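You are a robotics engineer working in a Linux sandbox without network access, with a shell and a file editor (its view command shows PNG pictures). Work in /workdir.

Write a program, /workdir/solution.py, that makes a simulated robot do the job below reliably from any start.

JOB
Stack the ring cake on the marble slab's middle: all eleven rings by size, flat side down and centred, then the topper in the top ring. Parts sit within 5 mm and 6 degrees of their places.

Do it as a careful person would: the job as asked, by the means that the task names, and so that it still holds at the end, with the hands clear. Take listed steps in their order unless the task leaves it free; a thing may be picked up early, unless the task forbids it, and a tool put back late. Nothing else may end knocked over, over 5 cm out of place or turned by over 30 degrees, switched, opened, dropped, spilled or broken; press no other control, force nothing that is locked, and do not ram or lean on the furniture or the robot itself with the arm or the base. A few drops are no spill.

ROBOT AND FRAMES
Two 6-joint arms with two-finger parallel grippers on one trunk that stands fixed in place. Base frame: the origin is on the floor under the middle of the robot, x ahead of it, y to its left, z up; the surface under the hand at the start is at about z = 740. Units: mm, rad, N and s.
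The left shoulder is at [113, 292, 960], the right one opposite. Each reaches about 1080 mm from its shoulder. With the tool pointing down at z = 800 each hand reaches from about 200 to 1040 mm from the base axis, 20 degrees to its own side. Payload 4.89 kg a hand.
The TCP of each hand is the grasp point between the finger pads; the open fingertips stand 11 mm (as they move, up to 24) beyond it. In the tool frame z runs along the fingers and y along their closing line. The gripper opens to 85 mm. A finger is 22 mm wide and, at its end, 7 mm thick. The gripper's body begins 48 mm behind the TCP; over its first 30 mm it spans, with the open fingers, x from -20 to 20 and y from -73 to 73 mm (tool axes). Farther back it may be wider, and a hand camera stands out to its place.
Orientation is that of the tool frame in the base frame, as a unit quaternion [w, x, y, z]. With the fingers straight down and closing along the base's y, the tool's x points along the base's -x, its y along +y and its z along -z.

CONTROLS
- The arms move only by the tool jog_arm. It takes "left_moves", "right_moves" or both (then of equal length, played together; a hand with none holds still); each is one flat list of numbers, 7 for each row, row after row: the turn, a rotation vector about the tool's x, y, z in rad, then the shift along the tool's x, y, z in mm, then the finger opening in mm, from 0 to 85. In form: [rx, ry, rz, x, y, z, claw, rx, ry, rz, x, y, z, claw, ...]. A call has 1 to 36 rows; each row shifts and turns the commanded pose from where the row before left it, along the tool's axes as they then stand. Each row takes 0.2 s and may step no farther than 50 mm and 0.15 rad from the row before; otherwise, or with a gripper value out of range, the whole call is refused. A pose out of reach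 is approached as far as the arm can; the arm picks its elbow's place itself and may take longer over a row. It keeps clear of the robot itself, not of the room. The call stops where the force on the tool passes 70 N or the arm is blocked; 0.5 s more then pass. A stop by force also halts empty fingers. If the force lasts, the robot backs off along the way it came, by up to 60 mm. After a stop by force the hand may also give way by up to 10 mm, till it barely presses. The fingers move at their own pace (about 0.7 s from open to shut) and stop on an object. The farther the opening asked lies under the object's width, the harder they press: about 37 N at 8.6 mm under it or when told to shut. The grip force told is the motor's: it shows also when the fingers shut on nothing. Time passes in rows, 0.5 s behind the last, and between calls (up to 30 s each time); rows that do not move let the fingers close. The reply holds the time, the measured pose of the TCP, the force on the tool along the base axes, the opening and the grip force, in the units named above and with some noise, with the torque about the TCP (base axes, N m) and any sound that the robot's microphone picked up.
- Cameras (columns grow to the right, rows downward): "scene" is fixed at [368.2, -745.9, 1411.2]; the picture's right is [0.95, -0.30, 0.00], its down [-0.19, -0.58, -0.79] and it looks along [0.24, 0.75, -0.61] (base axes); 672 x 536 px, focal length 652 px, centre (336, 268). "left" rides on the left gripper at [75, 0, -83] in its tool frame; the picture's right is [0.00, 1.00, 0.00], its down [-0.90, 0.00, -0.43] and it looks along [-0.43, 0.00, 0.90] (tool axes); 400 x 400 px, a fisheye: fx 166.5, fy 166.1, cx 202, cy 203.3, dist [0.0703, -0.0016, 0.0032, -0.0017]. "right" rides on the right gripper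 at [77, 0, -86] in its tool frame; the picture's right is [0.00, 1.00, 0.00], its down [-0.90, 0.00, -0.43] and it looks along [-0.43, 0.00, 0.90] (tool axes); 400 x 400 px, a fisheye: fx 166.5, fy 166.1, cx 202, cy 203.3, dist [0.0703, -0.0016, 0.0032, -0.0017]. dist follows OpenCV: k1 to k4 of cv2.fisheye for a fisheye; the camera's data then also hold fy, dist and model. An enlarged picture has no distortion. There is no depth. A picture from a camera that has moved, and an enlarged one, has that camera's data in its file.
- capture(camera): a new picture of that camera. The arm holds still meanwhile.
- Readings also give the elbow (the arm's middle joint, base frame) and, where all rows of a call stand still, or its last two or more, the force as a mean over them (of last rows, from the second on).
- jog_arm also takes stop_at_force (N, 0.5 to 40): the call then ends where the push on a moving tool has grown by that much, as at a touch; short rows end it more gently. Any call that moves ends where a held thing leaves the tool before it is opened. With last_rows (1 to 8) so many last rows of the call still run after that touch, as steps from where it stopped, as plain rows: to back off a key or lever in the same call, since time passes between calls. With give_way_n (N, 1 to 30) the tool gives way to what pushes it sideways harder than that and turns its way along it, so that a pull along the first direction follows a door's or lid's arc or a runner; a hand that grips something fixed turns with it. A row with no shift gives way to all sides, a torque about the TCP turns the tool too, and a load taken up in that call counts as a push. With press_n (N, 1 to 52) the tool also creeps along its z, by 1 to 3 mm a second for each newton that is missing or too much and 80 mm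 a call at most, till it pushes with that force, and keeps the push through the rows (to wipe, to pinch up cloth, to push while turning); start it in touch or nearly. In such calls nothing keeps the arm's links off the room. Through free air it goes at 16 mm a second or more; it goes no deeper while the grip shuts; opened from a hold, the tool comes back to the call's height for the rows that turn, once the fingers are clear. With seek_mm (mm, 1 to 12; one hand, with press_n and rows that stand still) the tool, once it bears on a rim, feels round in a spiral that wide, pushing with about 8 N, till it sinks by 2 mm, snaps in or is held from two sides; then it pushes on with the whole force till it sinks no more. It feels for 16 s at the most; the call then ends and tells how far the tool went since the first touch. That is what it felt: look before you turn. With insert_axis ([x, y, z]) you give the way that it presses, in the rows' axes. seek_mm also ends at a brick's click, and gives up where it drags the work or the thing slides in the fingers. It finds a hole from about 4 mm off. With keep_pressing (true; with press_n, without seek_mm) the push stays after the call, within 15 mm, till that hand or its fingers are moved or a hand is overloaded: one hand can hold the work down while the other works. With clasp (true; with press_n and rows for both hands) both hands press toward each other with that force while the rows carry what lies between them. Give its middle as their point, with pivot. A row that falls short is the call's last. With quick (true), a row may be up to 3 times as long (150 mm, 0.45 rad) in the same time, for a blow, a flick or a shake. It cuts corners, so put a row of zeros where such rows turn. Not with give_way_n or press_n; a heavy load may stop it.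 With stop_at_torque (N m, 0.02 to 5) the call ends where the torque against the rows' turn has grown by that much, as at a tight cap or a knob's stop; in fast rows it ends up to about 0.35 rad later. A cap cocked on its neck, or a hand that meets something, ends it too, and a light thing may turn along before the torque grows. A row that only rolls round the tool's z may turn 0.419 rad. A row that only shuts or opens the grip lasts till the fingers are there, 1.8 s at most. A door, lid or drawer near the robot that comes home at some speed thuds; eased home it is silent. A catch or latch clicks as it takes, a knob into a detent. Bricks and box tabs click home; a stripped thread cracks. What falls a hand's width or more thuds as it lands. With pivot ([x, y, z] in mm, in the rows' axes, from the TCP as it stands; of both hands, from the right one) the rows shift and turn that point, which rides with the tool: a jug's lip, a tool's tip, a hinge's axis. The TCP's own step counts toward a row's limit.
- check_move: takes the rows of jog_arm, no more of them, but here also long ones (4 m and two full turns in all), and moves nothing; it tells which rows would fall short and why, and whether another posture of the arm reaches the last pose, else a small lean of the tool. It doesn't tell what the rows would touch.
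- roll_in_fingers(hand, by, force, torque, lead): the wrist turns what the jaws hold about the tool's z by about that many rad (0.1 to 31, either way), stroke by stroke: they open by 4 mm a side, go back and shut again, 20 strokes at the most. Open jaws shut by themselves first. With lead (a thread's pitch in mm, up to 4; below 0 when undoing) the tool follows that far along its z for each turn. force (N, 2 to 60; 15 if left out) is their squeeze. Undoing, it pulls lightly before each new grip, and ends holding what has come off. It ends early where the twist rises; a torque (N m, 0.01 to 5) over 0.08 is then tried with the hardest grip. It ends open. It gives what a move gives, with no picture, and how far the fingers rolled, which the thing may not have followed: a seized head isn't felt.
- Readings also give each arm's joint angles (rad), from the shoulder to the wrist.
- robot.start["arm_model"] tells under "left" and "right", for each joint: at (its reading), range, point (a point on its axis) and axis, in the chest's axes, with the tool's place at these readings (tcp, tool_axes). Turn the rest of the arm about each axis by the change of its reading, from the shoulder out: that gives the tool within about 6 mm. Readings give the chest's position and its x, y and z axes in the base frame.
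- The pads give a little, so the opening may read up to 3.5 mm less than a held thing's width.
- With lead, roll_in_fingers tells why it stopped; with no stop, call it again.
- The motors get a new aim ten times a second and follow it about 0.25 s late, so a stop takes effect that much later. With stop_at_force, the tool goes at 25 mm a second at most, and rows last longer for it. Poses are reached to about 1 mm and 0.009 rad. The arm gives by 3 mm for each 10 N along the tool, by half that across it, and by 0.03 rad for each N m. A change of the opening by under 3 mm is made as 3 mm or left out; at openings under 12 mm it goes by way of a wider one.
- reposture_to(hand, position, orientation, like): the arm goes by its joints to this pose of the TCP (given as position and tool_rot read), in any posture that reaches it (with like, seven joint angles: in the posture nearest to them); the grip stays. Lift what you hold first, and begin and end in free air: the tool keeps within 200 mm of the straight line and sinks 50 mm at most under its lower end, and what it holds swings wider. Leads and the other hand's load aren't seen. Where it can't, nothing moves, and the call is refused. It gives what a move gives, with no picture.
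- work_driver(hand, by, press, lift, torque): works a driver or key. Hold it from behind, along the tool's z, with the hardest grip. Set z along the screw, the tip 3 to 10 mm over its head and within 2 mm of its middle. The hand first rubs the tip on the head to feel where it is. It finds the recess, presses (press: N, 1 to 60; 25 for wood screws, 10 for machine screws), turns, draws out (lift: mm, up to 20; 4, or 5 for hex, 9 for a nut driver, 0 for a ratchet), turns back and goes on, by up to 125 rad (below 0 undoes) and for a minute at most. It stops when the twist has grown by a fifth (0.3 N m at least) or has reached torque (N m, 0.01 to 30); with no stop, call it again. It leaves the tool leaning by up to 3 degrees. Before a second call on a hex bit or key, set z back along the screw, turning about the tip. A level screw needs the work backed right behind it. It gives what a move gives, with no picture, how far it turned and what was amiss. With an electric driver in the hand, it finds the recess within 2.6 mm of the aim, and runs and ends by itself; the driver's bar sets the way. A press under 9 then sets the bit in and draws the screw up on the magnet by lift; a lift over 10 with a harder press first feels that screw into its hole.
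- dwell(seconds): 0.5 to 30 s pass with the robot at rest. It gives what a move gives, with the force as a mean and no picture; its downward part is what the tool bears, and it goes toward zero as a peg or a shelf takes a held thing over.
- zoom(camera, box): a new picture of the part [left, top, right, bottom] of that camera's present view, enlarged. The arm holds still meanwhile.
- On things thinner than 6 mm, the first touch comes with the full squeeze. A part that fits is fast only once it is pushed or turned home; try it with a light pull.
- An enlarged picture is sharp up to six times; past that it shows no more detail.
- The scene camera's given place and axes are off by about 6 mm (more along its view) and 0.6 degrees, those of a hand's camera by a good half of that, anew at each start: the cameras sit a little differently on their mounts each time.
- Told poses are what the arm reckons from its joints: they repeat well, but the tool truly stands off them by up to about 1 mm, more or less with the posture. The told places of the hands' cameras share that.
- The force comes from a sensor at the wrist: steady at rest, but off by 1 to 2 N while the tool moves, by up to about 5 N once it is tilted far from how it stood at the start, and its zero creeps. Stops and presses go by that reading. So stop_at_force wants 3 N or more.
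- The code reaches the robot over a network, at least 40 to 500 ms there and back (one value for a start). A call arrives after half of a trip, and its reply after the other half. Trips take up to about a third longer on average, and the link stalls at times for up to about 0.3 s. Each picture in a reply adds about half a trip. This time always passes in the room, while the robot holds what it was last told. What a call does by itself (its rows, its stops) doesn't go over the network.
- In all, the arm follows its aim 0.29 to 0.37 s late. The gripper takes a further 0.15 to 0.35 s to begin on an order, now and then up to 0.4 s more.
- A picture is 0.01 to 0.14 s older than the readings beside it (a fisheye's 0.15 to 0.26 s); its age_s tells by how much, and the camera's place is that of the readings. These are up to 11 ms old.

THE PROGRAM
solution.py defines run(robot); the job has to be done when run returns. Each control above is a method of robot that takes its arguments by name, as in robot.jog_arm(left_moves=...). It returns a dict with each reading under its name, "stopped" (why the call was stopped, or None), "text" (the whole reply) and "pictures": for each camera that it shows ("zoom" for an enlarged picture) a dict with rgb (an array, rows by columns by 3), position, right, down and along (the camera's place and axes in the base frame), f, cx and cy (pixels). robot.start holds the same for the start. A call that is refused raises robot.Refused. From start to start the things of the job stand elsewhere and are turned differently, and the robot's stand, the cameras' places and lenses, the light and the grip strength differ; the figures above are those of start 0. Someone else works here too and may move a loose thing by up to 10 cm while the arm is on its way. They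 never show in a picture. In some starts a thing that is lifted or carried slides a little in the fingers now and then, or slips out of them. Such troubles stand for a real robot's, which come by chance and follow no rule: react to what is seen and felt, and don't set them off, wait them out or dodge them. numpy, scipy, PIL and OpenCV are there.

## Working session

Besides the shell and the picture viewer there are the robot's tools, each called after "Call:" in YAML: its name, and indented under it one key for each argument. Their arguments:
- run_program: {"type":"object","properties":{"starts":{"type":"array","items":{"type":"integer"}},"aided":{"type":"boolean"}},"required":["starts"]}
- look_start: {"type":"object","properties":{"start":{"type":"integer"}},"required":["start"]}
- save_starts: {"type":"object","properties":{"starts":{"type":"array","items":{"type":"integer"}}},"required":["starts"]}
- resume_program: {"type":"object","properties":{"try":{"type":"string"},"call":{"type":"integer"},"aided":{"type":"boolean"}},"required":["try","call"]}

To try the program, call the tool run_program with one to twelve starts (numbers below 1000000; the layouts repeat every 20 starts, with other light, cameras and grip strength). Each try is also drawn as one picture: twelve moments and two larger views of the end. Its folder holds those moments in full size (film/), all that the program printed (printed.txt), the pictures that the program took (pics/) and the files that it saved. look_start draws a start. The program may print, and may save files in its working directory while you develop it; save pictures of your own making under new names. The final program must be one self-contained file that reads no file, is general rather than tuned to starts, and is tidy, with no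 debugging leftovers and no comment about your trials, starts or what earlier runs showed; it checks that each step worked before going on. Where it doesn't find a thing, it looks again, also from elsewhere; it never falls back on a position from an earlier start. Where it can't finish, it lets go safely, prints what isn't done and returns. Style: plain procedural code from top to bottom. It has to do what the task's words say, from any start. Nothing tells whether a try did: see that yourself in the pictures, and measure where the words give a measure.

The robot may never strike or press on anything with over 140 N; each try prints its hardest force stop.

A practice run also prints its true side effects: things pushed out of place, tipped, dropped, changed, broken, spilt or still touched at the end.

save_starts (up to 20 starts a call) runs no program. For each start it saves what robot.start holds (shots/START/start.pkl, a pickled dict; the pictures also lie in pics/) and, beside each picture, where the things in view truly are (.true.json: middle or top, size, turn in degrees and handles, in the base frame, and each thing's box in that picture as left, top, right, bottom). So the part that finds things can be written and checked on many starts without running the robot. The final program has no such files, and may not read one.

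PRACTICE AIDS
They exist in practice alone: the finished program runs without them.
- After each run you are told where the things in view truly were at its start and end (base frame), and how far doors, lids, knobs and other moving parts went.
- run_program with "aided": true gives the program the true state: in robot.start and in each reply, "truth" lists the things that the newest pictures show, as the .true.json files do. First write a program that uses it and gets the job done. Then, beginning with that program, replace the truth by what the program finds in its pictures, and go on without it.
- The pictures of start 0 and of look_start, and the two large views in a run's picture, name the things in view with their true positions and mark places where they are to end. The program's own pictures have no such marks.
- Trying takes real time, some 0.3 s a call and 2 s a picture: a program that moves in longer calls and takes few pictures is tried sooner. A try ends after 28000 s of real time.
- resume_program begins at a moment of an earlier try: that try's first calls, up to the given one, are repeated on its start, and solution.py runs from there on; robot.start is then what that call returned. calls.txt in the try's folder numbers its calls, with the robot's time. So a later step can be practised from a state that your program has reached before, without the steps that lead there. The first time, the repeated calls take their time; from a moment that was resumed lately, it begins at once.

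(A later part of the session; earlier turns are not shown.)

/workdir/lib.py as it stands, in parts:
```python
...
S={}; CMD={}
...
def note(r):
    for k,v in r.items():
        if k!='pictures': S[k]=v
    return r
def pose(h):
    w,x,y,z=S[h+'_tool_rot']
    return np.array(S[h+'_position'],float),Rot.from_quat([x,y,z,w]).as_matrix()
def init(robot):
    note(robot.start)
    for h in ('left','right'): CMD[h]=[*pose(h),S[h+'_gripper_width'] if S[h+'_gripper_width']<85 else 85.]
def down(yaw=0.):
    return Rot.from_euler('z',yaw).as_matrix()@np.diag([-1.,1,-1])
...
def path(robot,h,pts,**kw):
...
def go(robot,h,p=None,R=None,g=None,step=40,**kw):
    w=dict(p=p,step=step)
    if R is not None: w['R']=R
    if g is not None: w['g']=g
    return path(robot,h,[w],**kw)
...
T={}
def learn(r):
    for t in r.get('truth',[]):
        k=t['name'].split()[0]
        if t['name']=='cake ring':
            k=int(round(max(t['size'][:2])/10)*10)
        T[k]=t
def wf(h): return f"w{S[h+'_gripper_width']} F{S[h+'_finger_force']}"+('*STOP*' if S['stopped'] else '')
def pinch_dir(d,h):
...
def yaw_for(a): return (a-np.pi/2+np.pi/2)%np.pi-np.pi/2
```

Call:
run_program:
  starts: [1,2,3,5,6,7]
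  aided: true

```text
start 1: the program ran to its end; ended at 181 s after 138 calls; force stops 0; side effects: none; picture: runs/011_start1/film.png
truly, at the start (base frame, mm): marble cake slab middle [626.0, 20.0, 749.0], turned -87.0 degrees; cake ring middle [746.0, 375.0, 752.0], turned 90.0 degrees; cake ring middle [748.0, -321.0, 752.0], turned 130.0 degrees; cake ring middle [622.0, 245.0, 752.0], turned 170.0 degrees; cake ring middle [618.0, -181.0, 752.0], turned -150.0 degrees; cake ring middle [764.0, -171.0, 752.0], turned -110.0 degrees; cake ring middle [770.0, 225.0, 752.0], turned -70.0 degrees; cake ring middle [613.0, -355.0, 752.0], turned -30.0 degrees; cake ring middle [600.0, 405.0, 752.0], turned 10.0 degrees; cake ring middle [746.0, 375.0, 752.0], turned 50.0 degrees; cake ring middle [748.0, -321.0, 752.0], turned 90.0 degrees; cake ring middle [622.0, 245.0, 752.0], turned 130.0 degrees; chocolate topper middle [563.0, -271.0, 765.0], turned 90.0 degrees; grey baking sheet middle [688.0, 315.0, 744.0], turned -90.0 degrees; black baking sheet middle [688.0, -255.0, 744.0], turned -90.0 degrees
truly, at the end (base frame, mm): marble cake slab middle [626.0, 20.0, 749.0], turned -87.0 degrees; cake ring middle [746.0, 373.0, 752.0], turned 90.0 degrees; cake ring middle [750.0, -320.0, 752.0], turned 131.0 degrees; cake ring middle [622.0, 243.0, 752.0], turned 168.0 degrees; cake ring middle [619.0, -180.0, 752.0], turned -150.0 degrees; cake ring middle [764.0, -171.0, 752.0], turned -109.0 degrees; cake ring middle [770.0, 223.0, 752.0], turned -71.0 degrees; cake ring middle [613.0, -355.0, 752.0], turned -30.0 degrees; cake ring middle [600.0, 403.0, 752.0], turned 10.0 degrees; cake ring middle [745.0, 370.0, 752.0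], turned 49.0 degrees; cake ring middle [748.0, -321.0, 752.0], turned 90.0 degrees; cake ring middle [622.0, 245.0, 752.0], turned 130.0 degrees; chocolate topper middle [563.0, -271.0, 765.0], turned 90.0 degrees; grey baking sheet middle [688.0, 315.0, 744.0], turned -90.0 degrees; black baking sheet middle [688.0, -255.0, 744.0], turned -90.0 degrees; yellow prep bowl middle [596.0, -713.0, 764.0], turned 90.0 degrees

== right 140 12 dir 110 cl 30: touch 767.1 [0.1, -0.2, 1.1] w15.2 F13.9|w14.1 F9.5|w13.7 F7.1|w13.7 F7.4|w13.7 F7.4| LIFT w13.7 F7.2|w13.7 F6.7|w13.7 F6.8|w13.7 F6.7|w13.7 F6.6|w13.7 F6.7|
       [([750.0, -321.0, 791.0], [140.0, 140.0, 16.0], 1)] w13.7 F6.8|
== right 120 12 dir 50 cl 27: touch 766.7 [-0.1, -0.1, 0.8] w14.8 F12.6|w13.7 F7.3|w13.7 F7.2|w13.7 F6.8|w13.7 F6.8| LIFT w13.7 F6.4|w13.7 F6.5|w13.7 F6.6|w13.7 F6.7|w13.7 F6.3|w13.7 F6.2|
       [([619.0, -180.0, 791.0], [120.0, 120.0, 16.0], 0)] w13.7 F6.2|
== right 110 12 dir 140 cl 29: touch 766.9 [0.0, -0.4, 1.1] w15.2 F12.6|w13.7 F7.5|w13.7 F6.8|w13.7 F7.2|w13.7 F6.8| LIFT w13.7 F6.5|w13.7 F7.1|w13.7 F7.4|w13.7 F6.8|w13.7 F6.8|w13.7 F6.6|
       [([764.0, -171.0, 791.0], [110.0, 110.0, 16.0], 0)] w13.7 F7.2|
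== right 90 12 dir 90 cl 39: touch 767.1 [0.3, 0.1, 1.3] w14.8 F13.5|w14.1 F7.7|w13.7 F5.4|w13.7 F5.8|w13.7 F6.1| LIFT w13.7 F5.2|w13.7 F5.6|w13.7 F5.5|w13.7 F5.2|w13.7 F5.4|w13.7 F5.7|
       [([614.0, -355.0, 792.0], [90.0, 90.0, 16.0], 0)] w13.7 F5.5|
== left 150 12 dir 260 cl 25: touch 768.4 [0.5, 0.0, 0.1] w13.3 F6.0|w12.9 F2.6|w21.5 F0.0|w13.3 F6.3|w12.9 F4.9| LIFT w12.9 F4.9*STOP*|w12.9 F4.4|w12.9 F4.4|w12.9 F4.0|w12.9 F3.5|w12.9 F4.5|
       [([746.0, 371.0, 770.0], [150.0, 150.0, 16.0], 17)] w12.6 F4.3|
== left 130 12 dir 230 cl 27: touch 768.2 [0.4, 0.6, -0.6] w14.4 F10.2|w13.7 F7.4|w13.3 F4.7|w13.3 F5.0|w13.3 F5.6| LIFT w13.3 F5.2|w13.3 F5.4|w13.3 F4.8|w13.3 F5.1|w13.3 F5.6|w13.3 F5.2|
       [([623.0, 243.0, 791.0], [130.0, 130.0, 16.0], 1)] w13.3 F2.9|
== left 100 12 dir 220 cl 26: touch 768.2 [0.4, 0.3, -0.1] w14.8 F12.9|w13.7 F4.3|w13.7 F5.3|w13.7 F6.0|w13.7 F5.3| LIFT w13.7 F5.7|w13.7 F5.6|w13.7 F5.4|w13.7 F5.8|w13.7 F5.0|w13.7 F5.3|
       [([770.0, 224.0, 792.0], [100.0, 100.0, 16.0], 0)] w13.7 F5.7|
== left 80 12 dir 270 cl 40: touch 768.3 [0.6, -0.2, 0.2] w14.4 F11.0|w14.1 F6.7|w14.1 F6.9|w14.1 F6.1|w14.1 F6.5| LIFT w14.1 F6.6|w14.1 F6.6|w14.1 F6.8|w14.1 F6.9|w14.1 F6.4|w14.1 F6.7|
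       [([600.0, 404.0, 792.0], [80.0, 80.0, 16.0], 0)] w14.1 F6.2|

start 2: the program ran to its end; ended at 195 s after 138 calls; force stops 0; side effects: none; picture: runs/011_start2/film.png
truly, at the start (base frame, mm): marble cake slab middle [599.0, -29.0, 749.0], turned -95.0 degrees; cake ring middle [742.0, 319.0, 752.0], turned 90.0 degrees; cake ring middle [748.0, -371.0, 752.0], turned 130.0 degrees; cake ring middle [619.0, 188.0, 752.0], turned 170.0 degrees; cake ring middle [618.0, -231.0, 752.0], turned -150.0 degrees; cake ring middle [764.0, -221.0, 752.0], turned -110.0 degrees; cake ring middle [767.0, 169.0, 752.0], turned -70.0 degrees; cake ring middle [613.0, -405.0, 752.0], turned -30.0 degrees; cake ring middle [597.0, 366.0, 752.0], turned -110.0 degrees; cake ring middle [742.0, 319.0, 752.0], turned 50.0 degrees; cake ring middle [748.0, -371.0, 752.0], turned 90.0 degrees; cake ring middle [619.0, 188.0, 752.0], turned 130.0 degrees; chocolate topper middle [563.0, -321.0, 765.0], turned 90.0 degrees; grey baking sheet middle [684.0, 258.0, 744.0], turned -90.0 degrees; black baking sheet middle [688.0, -305.0, 744.0], turned -90.0 degrees
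truly, at the end (base frame, mm): marble cake slab middle [599.0, -29.0, 749.0], turned -95.0 degrees; cake ring middle [741.0, 318.0, 752.0], turned 91.0 degrees; cake ring middle [749.0, -371.0, 752.0], turned 130.0 degrees; cake ring middle [620.0, 187.0, 752.0], turned 169.0 degrees; cake ring middle [618.0, -230.0, 752.0], turned -150.0 degrees; cake ring middle [764.0, -221.0, 752.0], turned -110.0 degrees; cake ring middle [767.0, 168.0, 752.0], turned -70.0 degrees; cake ring middle [613.0, -404.0, 752.0], turned -30.0 degrees; cake ring middle [597.0, 366.0, 752.0], turned -110.0 degrees; cake ring middle [740.0, 312.0, 752.0], turned 49.0 degrees; cake ring middle [748.0, -371.0, 752.0], turned 90.0 degrees; cake ring middle [619.0, 188.0, 752.0], turned 130.0 degrees; chocolate topper middle [563.0, -321.0, 765.0], turned 90.0 degrees; grey baking sheet middle [684.0, 258.0, 744.0], turned -90.0 degrees; black baking sheet middle [688.0, -305.0, 744.0], turned -90.0 degrees

== right 140 12 dir 110 cl 30: touch 767.0 [-0.3, 0.2, 0.3] w15.2 F19.3|w13.9 F8.9|w13.9 F8.8|w13.9 F8.2|w13.9 F8.4| LIFT w13.9 F8.3|w13.9 F7.9|w13.9 F8.4|w13.6 F8.3|w13.9 F8.3|w13.9 F7.9|
       [([748.0, -371.0, 792.0], [140.0, 140.0, 16.0], 0)] w13.9 F8.5|
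== right 120 12 dir 50 cl 27: touch 767.0 [0.3, -0.1, 0.0] w14.9 F15.5|w13.9 F8.5|w13.9 F8.3|w13.9 F8.2|w13.9 F7.9| LIFT w13.9 F7.5|w13.9 F7.9|w13.9 F8.2|w13.9 F8.1|w13.9 F8.1|w13.9 F7.7|
       [([618.0, -231.0, 791.0], [120.0, 120.0, 16.0], 0)] w13.9 F7.8|
== right 110 12 dir 140 cl 29: touch 767.0 [0.0, 0.3, 0.3] w13.9 F8.2|w13.9 F8.5|w13.9 F8.1|w13.9 F8.3|w13.9 F8.1| LIFT w13.9 F8.2|w13.9 F8.4|w13.9 F8.1|w13.9 F8.1|w13.9 F8.3|w13.9 F8.1|
       [([764.0, -221.0, 791.0], [110.0, 110.0, 16.0], 0)] w13.9 F8.3|
== right 90 12 dir 90 cl 39: touch 767.2 [0.1, -0.2, 0.3] w14.9 F14.7|w13.9 F9.9|w13.9 F9.2|w13.9 F9.5|w13.9 F9.4| LIFT w13.9 F9.3|w13.9 F8.9|w13.6 F8.5|w13.6 F9.0|w13.6 F8.7|w13.6 F9.0|
       [([613.0, -404.0, 791.0], [90.0, 90.0, 16.0], 0)] w13.6 F9.2|
== left 150 12 dir 260 cl 26: touch 767.5 [-0.2, -0.3, 1.2] w13.6 F8.8|w12.7 F5.4|w13.6 F3.6|w11.5 F33.1|w13.3 F3.3| LIFT w13.3 F4.5|w12.7 F3.4|w12.7 F3.3|w12.7 F3.3|w12.7 F3.0|w12.7 F3.2|
       [([741.0, 316.0, 770.0], [150.0, 150.0, 16.0], 17)] w12.4 F2.5*STOP*|
== left 130 12 dir 230 cl 27: touch 767.6 [-0.1, 0.1, 0.5] w14.3 F13.8|w13.6 F6.4|w13.6 F6.9|w13.6 F6.7|w13.6 F6.8| LIFT w13.3 F7.0|w13.3 F6.6|w13.3 F7.0|w13.3 F6.6|w13.3 F6.8|w13.3 F6.8|
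       [([619.0, 187.0, 791.0], [130.0, 130.0, 16.0], 2)] w13.3 F6.5|
== left 100 12 dir 220 cl 27: touch 767.6 [0.0, -0.1, 1.0] w13.9 F9.5|w13.9 F8.9|w13.6 F9.3|w13.6 F8.6|w13.6 F9.0| LIFT w13.6 F8.4|w13.6 F8.7|w13.6 F8.6|w13.6 F8.6|w13.6 F8.5|w13.6 F8.1|
       [([767.0, 168.0, 791.0], [100.0, 100.0, 16.0], 0)] w13.6 F9.1|
== left 80 12 dir 270 cl 40: touch 767.4 [0.3, -0.3, 0.9] w13.9 F12.0|w13.9 F9.2|w14.3 F9.7|w13.9 F9.6|w13.9 F9.6| LIFT w13.9 F9.5|w14.3 F9.9|w13.9 F10.0|w14.3 F9.5|w13.9 F8.9|w13.9 F9.7|
       [([597.0, 366.0, 792.0], [80.0, 80.0, 16.0], 0)] w13.9 F9.9|

start 3: the program ran to its end; ended at 213 s after 138 calls; force stops 0; side effects: none; picture: runs/011_start3/film.png
truly, at the start (base frame, mm): marble cake slab middle [622.0, 24.0, 749.0], turned -86.0 degrees; cake ring middle [736.0, 392.0, 752.0], turned 93.0 degrees; cake ring middle [750.0, -330.0, 752.0], turned 129.0 degrees; cake ring middle [619.0, 255.0, 752.0], turned 173.0 degrees; cake ring middle [624.0, -187.0, 752.0], turned -151.0 degrees; cake ring middle [770.0, -181.0, 752.0], turned -111.0 degrees; cake ring middle [768.0, 243.0, 752.0], turned -67.0 degrees; cake ring middle [614.0, -361.0, 752.0], turned -31.0 degrees; cake ring middle [588.0, 414.0, 752.0], turned 13.0 degrees; cake ring middle [736.0, 392.0, 752.0], turned 53.0 degrees; cake ring middle [750.0, -330.0, 752.0], turned 89.0 degrees; cake ring middle [619.0, 255.0, 752.0], turned 133.0 degrees; chocolate topper middle [566.0, -275.0, 765.0], turned 89.0 degrees; black baking sheet middle [692.0, -263.0, 744.0], turned -91.0 degrees; grey baking sheet middle [681.0, 329.0, 744.0], turned -87.0 degrees; ring cake leaflet middle [967.0, -6.0, 873.0], turned -89.0 degrees
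truly, at the end (base frame, mm): marble cake slab middle [622.0, 24.0, 749.0], turned -86.0 degrees; cake ring middle [737.0, 392.0, 752.0], turned 92.0 degrees; cake ring middle [750.0, -329.0, 752.0], turned 129.0 degrees; cake ring middle [619.0, 255.0, 752.0], turned 173.0 degrees; cake ring middle [624.0, -186.0, 752.0], turned -152.0 degrees; cake ring middle [770.0, -179.0, 752.0], turned -110.0 degrees; cake ring middle [768.0, 244.0, 752.0], turned -67.0 degrees; cake ring middle [614.0, -360.0, 752.0], turned -32.0 degrees; cake ring middle [588.0, 414.0, 752.0], turned 12.0 degrees; cake ring middle [736.0, 392.0, 752.0], turned 53.0 degrees; cake ring middle [750.0, -330.0, 752.0], turned 89.0 degrees; cake ring middle [619.0, 255.0, 752.0], turned 133.0 degrees; chocolate topper middle [566.0, -275.0, 765.0], turned 89.0 degrees; grey baking sheet middle [681.0, 329.0, 744.0], turned -87.0 degrees; black baking sheet middle [692.0, -263.0, 744.0], turned -91.0 degrees; yellow prep bowl middle [596.0, -713.0, 764.0], turned 90.0 degrees

== right 140 12 dir 110 cl 32: touch 767.6 [0.6, 0.3, 0.1] w15.6 F9.8|w14.4 F5.9|w14.0 F5.2|w14.0 F4.5|w14.0 F5.4| LIFT w14.0 F5.2|w14.0 F5.2|w14.0 F5.0|w14.0 F5.7|w14.0 F5.1|w14.0 F4.5|
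       [([750.0, -329.0, 790.0], [140.0, 140.0, 16.0], 1)] w14.0 F4.6|
== right 120 12 dir 50 cl 25: touch 767.6 [0.3, 0.2, 0.4] w16.0 F10.6|w14.4 F7.6|w14.0 F4.7|w14.0 F5.1|w14.0 F5.2| LIFT w14.0 F5.4|w14.0 F5.2|w14.0 F5.5|w14.0 F5.5|w14.0 F5.7|w14.0 F5.5|
       [([624.0, -186.0, 791.0], [120.0, 120.0, 16.0], 0)] w14.0 F5.4|
== right 110 12 dir 140 cl 30: touch 767.6 [1.1, 1.1, 0.3] w14.8 F7.2|w14.0 F5.5|w14.0 F5.3|w14.0 F5.1|w14.0 F5.9| LIFT w14.0 F4.9|w14.0 F5.5|w14.0 F5.1|w14.0 F5.7|w14.0 F5.0|w14.0 F4.9|
       [([770.0, -179.0, 791.0], [110.0, 110.0, 16.0], 0)] w14.0 F4.9|
== right 90 12 dir 90 cl 38: touch 767.6 [1.2, 1.1, 0.3] w14.8 F7.0|w14.0 F5.4|w14.0 F5.5|w14.0 F5.9|w14.0 F5.7| LIFT w14.0 F5.2|w14.0 F5.5|w14.0 F5.4|w14.0 F5.2|w14.0 F5.3|w14.0 F4.7|
       [([614.0, -360.0, 792.0], [90.0, 90.0, 16.0], 0)] w14.0 F5.3|
== left 150 12 dir 260 cl 29: touch 767.6 [0.6, 0.8, 1.0] w14.4 F5.4|w13.6 F4.1|w13.2 F2.9|w13.2 F3.1|w13.2 F2.6| LIFT w13.6 F4.4|w13.6 F3.2|w13.2 F3.8|w13.2 F3.8|w13.2 F3.6|w13.2 F3.3|
       [([736.0, 390.0, 771.0], [150.0, 150.0, 16.0], 17)] w13.2 F2.8*STOP*|
== left 130 12 dir 230 cl 29: touch 767.7 [0.7, 0.3, 0.7] w14.8 F7.3|w13.6 F5.6|w13.2 F5.0|w13.2 F2.5|w13.2 F2.3| LIFT w14.0 F3.4|w14.0 F3.5|w13.6 F3.5|w13.6 F3.7|w13.6 F4.2|w13.6 F3.4|
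       [([618.0, 253.0, 771.0], [130.0, 130.0, 16.0], 19)] w13.2 F2.5|
== left 100 12 dir 220 cl 28: touch 767.5 [0.5, 0.3, 1.0] w15.6 F9.9|w14.4 F5.6|w14.0 F5.6|w14.0 F5.4|w14.0 F5.3| LIFT w14.0 F5.1|w14.0 F4.7|w14.0 F5.0|w14.0 F5.3|w14.0 F5.1|w14.0 F5.3|
       [([768.0, 244.0, 792.0], [100.0, 100.0, 16.0], 0)] w14.0 F5.2|
== left 80 12 dir 270 cl 40: touch 767.5 [-0.2, -0.1, 1.0] w15.6 F10.1|w14.4 F5.6|w14.4 F5.3|w14.4 F5.0|w14.0 F5.5| LIFT w14.4 F5.1|w14.4 F5.3|w14.0 F5.4|w14.0 F5.0|w14.0 F4.8|w14.4 F6.7|
       [([588.0, 414.0, 791.0], [80.0, 80.0, 16.0], 0)] w14.4 F5.2|

start 5: the program ran to its end; ended at 202 s after 138 calls; force stops 0; side effects: none; picture: runs/011_start5/film.png
truly, at the start (base frame, mm): marble cake slab middle [592.0, -10.0, 749.0], turned -90.0 degrees; cake ring middle [746.0, 325.0, 752.0], turned 90.0 degrees; cake ring middle [743.0, -375.0, 752.0], turned 128.0 degrees; cake ring middle [622.0, 195.0, 752.0], turned 170.0 degrees; cake ring middle [619.0, -230.0, 752.0], turned -152.0 degrees; cake ring middle [765.0, -226.0, 752.0], turned -112.0 degrees; cake ring middle [770.0, 175.0, 752.0], turned -70.0 degrees; cake ring middle [607.0, -404.0, 752.0], turned -32.0 degrees; cake ring middle [600.0, 355.0, 752.0], turned 10.0 degrees; cake ring middle [746.0, 325.0, 752.0], turned 50.0 degrees; cake ring middle [743.0, -375.0, 752.0], turned 88.0 degrees; cake ring middle [622.0, 195.0, 752.0], turned 130.0 degrees; chocolate topper middle [560.0, -318.0, 765.0], turned 88.0 degrees; grey baking sheet middle [688.0, 265.0, 744.0], turned -90.0 degrees; black baking sheet middle [686.0, -307.0, 744.0], turned -92.0 degrees
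truly, at the end (base frame, mm): marble cake slab middle [592.0, -10.0, 749.0], turned -90.0 degrees; cake ring middle [747.0, 324.0, 752.0], turned 90.0 degrees; cake ring middle [743.0, -374.0, 752.0], turned 128.0 degrees; cake ring middle [623.0, 194.0, 752.0], turned 168.0 degrees; cake ring middle [618.0, -230.0, 752.0], turned -152.0 degrees; cake ring middle [765.0, -223.0, 752.0], turned -110.0 degrees; cake ring middle [770.0, 174.0, 752.0], turned -71.0 degrees; cake ring middle [609.0, -403.0, 752.0], turned -30.0 degrees; cake ring middle [599.0, 354.0, 752.0], turned 10.0 degrees; cake ring middle [746.0, 324.0, 752.0], turned 50.0 degrees; cake ring middle [743.0, -375.0, 752.0], turned 88.0 degrees; cake ring middle [622.0, 195.0, 752.0], turned 130.0 degrees; chocolate topper middle [560.0, -318.0, 765.0], turned 88.0 degrees; grey baking sheet middle [688.0, 265.0, 744.0], turned -90.0 degrees; black baking sheet middle [686.0, -307.0, 744.0], turned -92.0 degrees

== right 140 12 dir 110 cl 33: touch 767.5 [0.1, -0.1, 0.6] w15.6 F13.1|w14.0 F8.1|w13.5 F7.4|w13.5 F6.6|w13.5 F6.9| LIFT w13.5 F6.5|w13.5 F7.0|w13.5 F6.0|w13.5 F6.9|w13.5 F6.5|w13.5 F6.4|
       [([743.0, -374.0, 791.0], [140.0, 140.0, 16.0], 0)] w13.5 F6.1|
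== right 120 12 dir 130 cl 28: touch 767.4 [-0.2, 0.0, 0.4] w14.8 F10.9|w13.5 F7.3|w13.3 F6.1|w13.3 F5.1|w13.3 F5.3| LIFT w13.3 F4.7|w13.3 F4.8|w13.3 F4.5|w12.7 F5.4|w13.3 F5.4|w12.7 F4.4|
       [([618.0, -230.0, 792.0], [120.0, 120.0, 16.0], 0)] w12.7 F5.3|
== right 110 12 dir 140 cl 31: touch 767.5 [0.1, 0.2, 0.8] w15.1 F12.4|w14.0 F7.7|w13.3 F14.2|w13.5 F5.5|w13.3 F6.4| LIFT w13.3 F6.1|w13.3 F5.5|w13.3 F5.7|w13.3 F5.7|w13.3 F6.0|w13.3 F5.7|
       [([766.0, -224.0, 791.0], [110.0, 110.0, 16.0], 0)] w13.3 F5.4|
== right 90 12 dir 90 cl 37: touch 767.7 [-0.1, 0.1, 0.2] w15.1 F13.6|w14.0 F7.6|w14.0 F6.0|w14.0 F6.8|w14.0 F6.3| LIFT w14.0 F6.7|w14.0 F6.0|w14.0 F6.5|w14.0 F5.9|w14.0 F6.4|w14.0 F6.0|
       [([608.0, -403.0, 792.0], [90.0, 90.0, 16.0], 0)] w14.0 F6.4|
== left 150 12 dir 260 cl 25: touch 767.7 [-0.2, 0.4, 0.6] w14.3 F6.8|w13.5 F4.2|w13.3 F4.1|w13.3 F4.1|w13.3 F3.1| LIFT w13.3 F4.8|w13.3 F4.4|w13.3 F4.3|w13.3 F4.1|w13.3 F4.3|w13.3 F3.9|
       [([746.0, 322.0, 771.0], [150.0, 150.0, 16.0], 17)] w12.7 F3.4*STOP*|
== left 130 12 dir 230 cl 27: touch 767.7 [0.9, -0.4, 0.6] w14.8 F12.3|w13.5 F6.9|w13.5 F5.9|w13.3 F5.8|w13.3 F5.9| LIFT w13.3 F5.6|w13.3 F5.9|w13.3 F5.5|w13.3 F5.5|w13.3 F5.5|w13.3 F5.8|
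       [([623.0, 193.0, 791.0], [130.0, 130.0, 16.0], 1)] w13.3 F6.1|
== left 100 12 dir 220 cl 26: touch 767.9 [0.4, 0.4, 0.9] w15.1 F14.4|w14.0 F6.5|w14.0 F6.6|w14.0 F6.6|w14.0 F5.9| LIFT w14.0 F6.1|w13.5 F6.1|w14.0 F5.8|w13.5 F6.0|w13.5 F6.0|w13.5 F6.3|
       [([770.0, 174.0, 792.0], [100.0, 100.0, 16.0], 0)] w13.5 F6.2|
== left 80 12 dir 270 cl 40: touch 767.8 [0.6, 0.4, 0.8] w14.0 F5.9|w14.0 F5.8|w14.0 F6.1|w14.0 F5.4|w14.0 F6.0| LIFT w14.0 F5.6|w14.0 F5.4|w14.0 F5.8|w14.0 F5.8|w14.0 F5.5|w14.0 F5.3|
       [([599.0, 354.0, 791.0], [80.0, 80.0, 16.0], 0)] w14.0 F6.0|

start 6: the program ran to its end; ended at 222 s after 138 calls; force stops 0; side effects: none; picture: runs/011_start6/film.png
truly, at the start (base frame, mm): marble cake slab middle [751.0, -24.0, 749.0], turned -80.0 degrees; cake ring middle [845.0, 339.0, 752.0], turned 88.0 degrees; cake ring middle [848.0, -371.0, 752.0], turned 130.0 degrees; cake ring middle [718.0, 213.0, 752.0], turned 168.0 degrees; cake ring middle [718.0, -231.0, 752.0], turned -150.0 degrees; cake ring middle [864.0, -221.0, 752.0], turned -110.0 degrees; cake ring middle [883.0, 178.0, 752.0], turned -24.0 degrees; cake ring middle [713.0, -405.0, 752.0], turned -30.0 degrees; cake ring middle [677.0, 380.0, 752.0], turned -59.0 degrees; cake ring middle [845.0, 339.0, 752.0], turned 48.0 degrees; cake ring middle [848.0, -371.0, 752.0], turned 90.0 degrees; cake ring middle [718.0, 213.0, 752.0], turned 128.0 degrees; chocolate topper middle [663.0, -321.0, 765.0], turned 90.0 degrees; grey baking sheet middle [786.0, 281.0, 744.0], turned -92.0 degrees; black baking sheet middle [788.0, -305.0, 744.0], turned -90.0 degrees
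truly, at the end (base frame, mm): marble cake slab middle [751.0, -24.0, 749.0], turned -80.0 degrees; cake ring middle [845.0, 338.0, 752.0], turned 89.0 degrees; cake ring middle [848.0, -371.0, 752.0], turned 130.0 degrees; cake ring middle [717.0, 212.0, 752.0], turned 169.0 degrees; cake ring middle [717.0, -231.0, 752.0], turned -151.0 degrees; cake ring middle [864.0, -220.0, 752.0], turned -110.0 degrees; cake ring middle [883.0, 178.0, 752.0], turned -24.0 degrees; cake ring middle [713.0, -405.0, 752.0], turned -30.0 degrees; cake ring middle [677.0, 379.0, 752.0], turned -60.0 degrees; cake ring middle [845.0, 336.0, 752.0], turned 48.0 degrees; cake ring middle [848.0, -371.0, 752.0], turned 90.0 degrees; cake ring middle [718.0, 213.0, 752.0], turned 128.0 degrees; chocolate topper middle [663.0, -321.0, 765.0], turned 90.0 degrees; grey baking sheet middle [786.0, 281.0, 744.0], turned -92.0 degrees; black baking sheet middle [788.0, -305.0, 744.0], turned -90.0 degrees

== right 140 12 dir 110 cl 30: touch 768.6 [0.0, 0.2, 1.0] w14.1 F13.5|w13.7 F9.5|w13.7 F8.1|w13.7 F8.0|w13.2 F8.5| LIFT w13.2 F7.5|w13.2 F7.3|w13.2 F8.1|w13.2 F7.7|w13.2 F8.0|w13.2 F8.0|
       [([848.0, -371.0, 791.0], [140.0, 140.0, 16.0], 0)] w13.2 F7.6|
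== right 120 12 dir 50 cl 27: touch 768.3 [-0.2, -0.3, 1.1] w13.7 F10.6|w13.2 F8.4|w13.7 F5.9|w13.7 F5.2|w13.7 F5.7| LIFT w13.7 F5.1|w13.7 F4.9|w13.7 F5.2|w13.7 F5.5|w13.7 F5.1|w13.7 F5.4|
       [([718.0, -231.0, 791.0], [120.0, 120.0, 16.0], 0)] w13.7 F4.8|
== right 110 12 dir 140 cl 29: touch 768.4 [-0.4, 0.3, 0.7] w14.1 F14.4|w13.7 F9.0|w13.7 F5.0|w13.7 F5.3|w13.7 F5.2| LIFT w13.7 F5.3|w13.7 F5.5|w13.7 F5.1|w13.7 F5.1|w13.7 F5.3|w13.7 F5.2|
       [([864.0, -221.0, 792.0], [110.0, 110.0, 16.0], 0)] w13.7 F5.6|
== right 90 12 dir 90 cl 39: touch 768.2 [-0.1, 0.2, 1.3] w14.5 F15.8|w13.7 F8.3|w13.7 F7.8|w13.7 F7.4|w13.2 F7.5| LIFT w13.2 F7.9|w13.2 F7.4|w13.2 F7.0|w13.2 F7.4|w13.2 F7.9|w13.2 F7.4|
       [([713.0, -405.0, 791.0], [90.0, 90.0, 16.0], 0)] w13.7 F5.4|
== left 150 12 dir 270 cl 33: touch 767.5 [-0.2, 0.1, 1.7] w13.7 F10.3|w13.7 F8.9|w13.7 F8.6|w13.2 F8.7|w13.2 F8.4| LIFT w13.2 F8.4|w13.2 F7.6|w13.2 F8.1|w13.2 F7.8|w13.2 F8.0|w13.2 F7.9|
       [([844.0, 338.0, 791.0], [150.0, 150.0, 16.0], 1)] w13.7 F6.0|
== left 130 12 dir 310 cl 28: touch 767.7 [-0.5, -0.1, 1.4] w14.5 F16.1|w13.7 F8.1|w13.2 F7.8|w13.2 F7.0|w13.2 F6.6| LIFT w13.2 F6.7|w13.2 F6.7|w13.2 F7.3|w13.2 F6.8|w13.2 F6.5|w13.2 F6.5|
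       [([717.0, 212.0, 791.0], [130.0, 130.0, 16.0], 1)] w12.8 F6.9|
== left 100 12 dir 200 cl 33: touch 767.7 [-0.3, -0.1, 1.9] w13.7 F9.5|w13.7 F7.6|w13.7 F8.2|w13.7 F8.0|w13.7 F8.1| LIFT w13.7 F7.7|w13.7 F7.4|w13.7 F8.1|w13.7 F7.6|w13.7 F8.2|w13.7 F8.4|
       [([883.0, 178.0, 792.0], [100.0, 100.0, 16.0], 0)] w13.7 F7.9|
== left 80 12 dir 270 cl 40: touch 767.7 [0.6, -0.2, 1.4] w14.5 F14.2|w14.1 F7.8|w14.1 F7.8|w14.1 F7.7|w14.1 F7.0| LIFT w14.1 F7.5|w14.1 F6.8|w14.1 F7.3|w14.1 F7.4|w14.1 F7.4|w14.1 F7.3|
       [([676.0, 379.0, 792.0], [80.0, 80.0, 16.0], 0)] w14.1 F6.5|

start 7: the program ran to its end; ended at 185 s after 138 calls; force stops 0; side effects: cake ring0 broken; cake ring2 broken; picture: runs/011_start7/film.png
truly, at the start (base frame, mm): marble cake slab middle [546.0, -78.0, 749.0], turned -83.0 degrees; cake ring middle [695.0, 290.0, 752.0], turned 91.0 degrees; cake ring middle [698.0, -421.0, 752.0], turned 130.0 degrees; cake ring middle [574.0, 157.0, 752.0], turned 171.0 degrees; cake ring middle [568.0, -281.0, 752.0], turned -150.0 degrees; cake ring middle [714.0, -271.0, 752.0], turned -110.0 degrees; cake ring middle [723.0, 140.0, 752.0], turned -69.0 degrees; cake ring middle [563.0, -455.0, 752.0], turned -30.0 degrees; cake ring middle [549.0, 316.0, 752.0], turned 11.0 degrees; cake ring middle [695.0, 290.0, 752.0], turned 51.0 degrees; cake ring middle [698.0, -421.0, 752.0], turned 90.0 degrees; cake ring middle [574.0, 157.0, 752.0], turned 131.0 degrees; chocolate topper middle [513.0, -371.0, 765.0], turned 90.0 degrees; grey baking sheet middle [639.0, 228.0, 744.0], turned -89.0 degrees; black baking sheet middle [638.0, -355.0, 744.0], turned -90.0 degrees; ring cake leaflet middle [918.0, -148.0, 873.0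], turned -91.0 degrees
truly, at the end (base frame, mm): marble cake slab middle [546.0, -78.0, 749.0], turned -83.0 degrees; cake ring middle [695.0, 290.0, 752.0], turned 91.0 degrees; cake ring middle [698.0, -420.0, 752.0], turned 130.0 degrees; cake ring middle [574.0, 156.0, 752.0], turned 171.0 degrees; cake ring middle [569.0, -279.0, 752.0], turned -151.0 degrees; cake ring middle [714.0, -271.0, 752.0], turned -110.0 degrees; cake ring middle [724.0, 139.0, 752.0], turned -71.0 degrees; cake ring middle [564.0, -454.0, 752.0], turned -29.0 degrees; cake ring middle [550.0, 315.0, 752.0], turned 10.0 degrees; cake ring middle [694.0, 283.0, 752.0], turned 49.0 degrees; cake ring middle [698.0, -420.0, 752.0], turned 90.0 degrees; cake ring middle [573.0, 153.0, 752.0], turned 131.0 degrees; chocolate topper middle [513.0, -371.0, 765.0], turned 90.0 degrees; grey baking sheet middle [639.0, 228.0, 744.0], turned -89.0 degrees; black baking sheet middle [638.0, -355.0, 744.0], turned -90.0 degrees

== right 140 12 dir 110 cl 30: touch 767.9 [0.5, 1.1, 1.0] w13.4 F9.8|w13.4 F8.6|w13.4 F8.7|w13.4 F7.9|w13.4 F8.3| LIFT w13.1 F8.1|w13.1 F8.0|w13.1 F7.4|w13.1 F8.1|w13.1 F7.5|w13.1 F8.0|
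       [([698.0, -420.0, 791.0], [140.0, 140.0, 16.0], 1)] w13.1 F8.2|
== right 120 12 dir 50 cl 27: touch 767.8 [0.5, 0.4, 0.3] w13.4 F10.3|w13.4 F7.6|w13.4 F7.1|w13.4 F7.9|w13.4 F7.3| LIFT w13.4 F6.7|w13.1 F7.6|w13.1 F7.1|w13.1 F7.6|w13.1 F7.0|w13.1 F6.7|
       [([568.0, -280.0, 792.0], [120.0, 120.0, 16.0], 0)] w13.1 F6.6|
== right 110 12 dir 140 cl 29: touch 767.9 [0.7, 0.0, 0.6] w13.4 F9.2|w13.4 F9.5|w13.4 F7.7|w13.4 F8.0|w13.4 F8.3| LIFT w13.4 F7.9|w13.4 F8.5|w13.4 F7.3|w13.4 F7.6|w13.4 F8.2|w13.4 F8.2|
       [([714.0, -271.0, 792.0], [110.0, 110.0, 16.0], 0)] w13.4 F8.1|
== right 90 12 dir 90 cl 39: touch 767.8 [0.8, 0.3, 0.9] w13.4 F8.9|w13.4 F7.2|w13.4 F7.3|w13.4 F7.6|w13.1 F7.2| LIFT w13.1 F7.0|w13.1 F7.1|w13.1 F6.9|w13.1 F6.6|w13.1 F7.2|w13.1 F6.7|
       [([564.0, -454.0, 792.0], [90.0, 90.0, 16.0], 0)] w13.1 F7.8|
== left 150 12 dir 260 cl 27: touch 767.3 [0.3, 0.0, 0.6] w14.1 F11.9|w13.1 F6.1|w12.8 F4.5|w11.5 F38.2|w12.8 F2.6| LIFT w12.8 F2.2*STOP*|w12.5 F1.6|w12.5 F1.0|w12.5 F1.2|w12.5 F0.8|w12.5 F1.4|
       [([695.0, 290.0, 755.0], [150.0, 150.0, 16.0], 3)] w12.5 F1.2|
== left 130 12 dir 230 cl 28: touch 767.3 [0.1, 0.2, 0.7] w14.1 F12.3|w13.1 F5.1|w13.1 F5.6|w13.1 F5.5|w13.1 F5.6| LIFT w13.1 F5.0|w13.1 F4.9|w13.1 F5.4|w13.1 F5.5|w13.1 F5.2|w13.1 F5.0|
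       [([574.0, 157.0, 791.0], [130.0, 130.0, 16.0], 1)] w22.1 F0.2|
== left 100 12 dir 220 cl 28: touch 767.1 [0.3, -0.2, 0.8] w14.1 F7.7|w14.1 F7.8|w14.1 F7.3|w14.1 F7.5|w14.1 F7.5| LIFT w14.1 F7.9|w14.1 F7.5|w14.1 F7.7|w14.1 F7.5|w14.1 F7.2|w14.1 F7.9|
       [([724.0, 139.0, 792.0], [100.0, 100.0, 16.0], 0)] w14.1 F7.3|
== left 80 12 dir 270 cl 40: touch 767.3 [0.4, -0.1, 0.3] w13.4 F8.4|w13.1 F7.8|w13.1 F8.3|w13.1 F7.8|w13.1 F8.1| LIFT w13.4 F5.3|w13.4 F5.3|w13.4 F4.8|w13.4 F5.4|w13.4 F5.3|w13.4 F5.7|
       [([550.0, 315.0, 792.0], [80.0, 80.0, 16.0], 0)] w13.4 F5.0|
```

```bash
cd /workdir; cat lib.py > solution.py; cat >> solution.py <<'E'
def watch(robot,h,n):
    for i in range(n):
        r=note(robot.check_move(**{h+'_moves':[0,0,0,0,0,0,CMD[h][2]]})) if MODE=='check' else note(robot.zoom(camera=h,box=[190,190,210,210]))
        print(f"{S['clock']:.1f}",wf(h),end='|')
MODE='check'
def hold(robot,h,d,g,a=None):
    a0,cl=pinch_dir(d,h); a=a0 if a is None else np.radians(a); u=np.array([np.cos(a),np.sin(a),0])
    print('\n==',h,d,g,'dir',round(np.degrees(a)),'cl',round(cl),end=': ')
    p=np.array(T[d]['centre'][:2]+[768.1])+u*(d/2-8.3); R=down(yaw_for(a))
    path(robot,h,[dict(p=p+Z*70,R=R,g=26),dict(p=p+Z*4)])
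    go(robot,h,p-Z*4,step=2,stop_at_force=4)
    print('touch',round(pose(h)[0][2],1),S[h+'_ft_force'],end=' ')
    go(robot,h,pose(h)[0]+Z*0.5,g=20)
    go(robot,h,g=g); print(wf(h),end='|')
    watch(robot,h,25)
    path(robot,h,[dict(g=18),dict(g=26),dict(p=p+Z*70)])
def run(robot):
    global MODE
    init(robot); learn(robot.start)
    r=robot.check_move(left_moves=[0,0,0,0,0,0,85]); print(r)
    if 'left_gripper_width' not in r: MODE='zoom'
    for h in ('left','right'):
        if not all(k in T for k in (150,140,130,120,110,100,90,80,'grey','black')):
            go(robot,h,[700,300 if h=='left' else -300,1000]); learn(robot.capture(camera=h)); learn(robot.capture(camera='scene'))
    go(robot,'right',[450,-350,950])
    for d in (150,130): hold(robot,'left',d,12)
E
```

```text
(no output)
```

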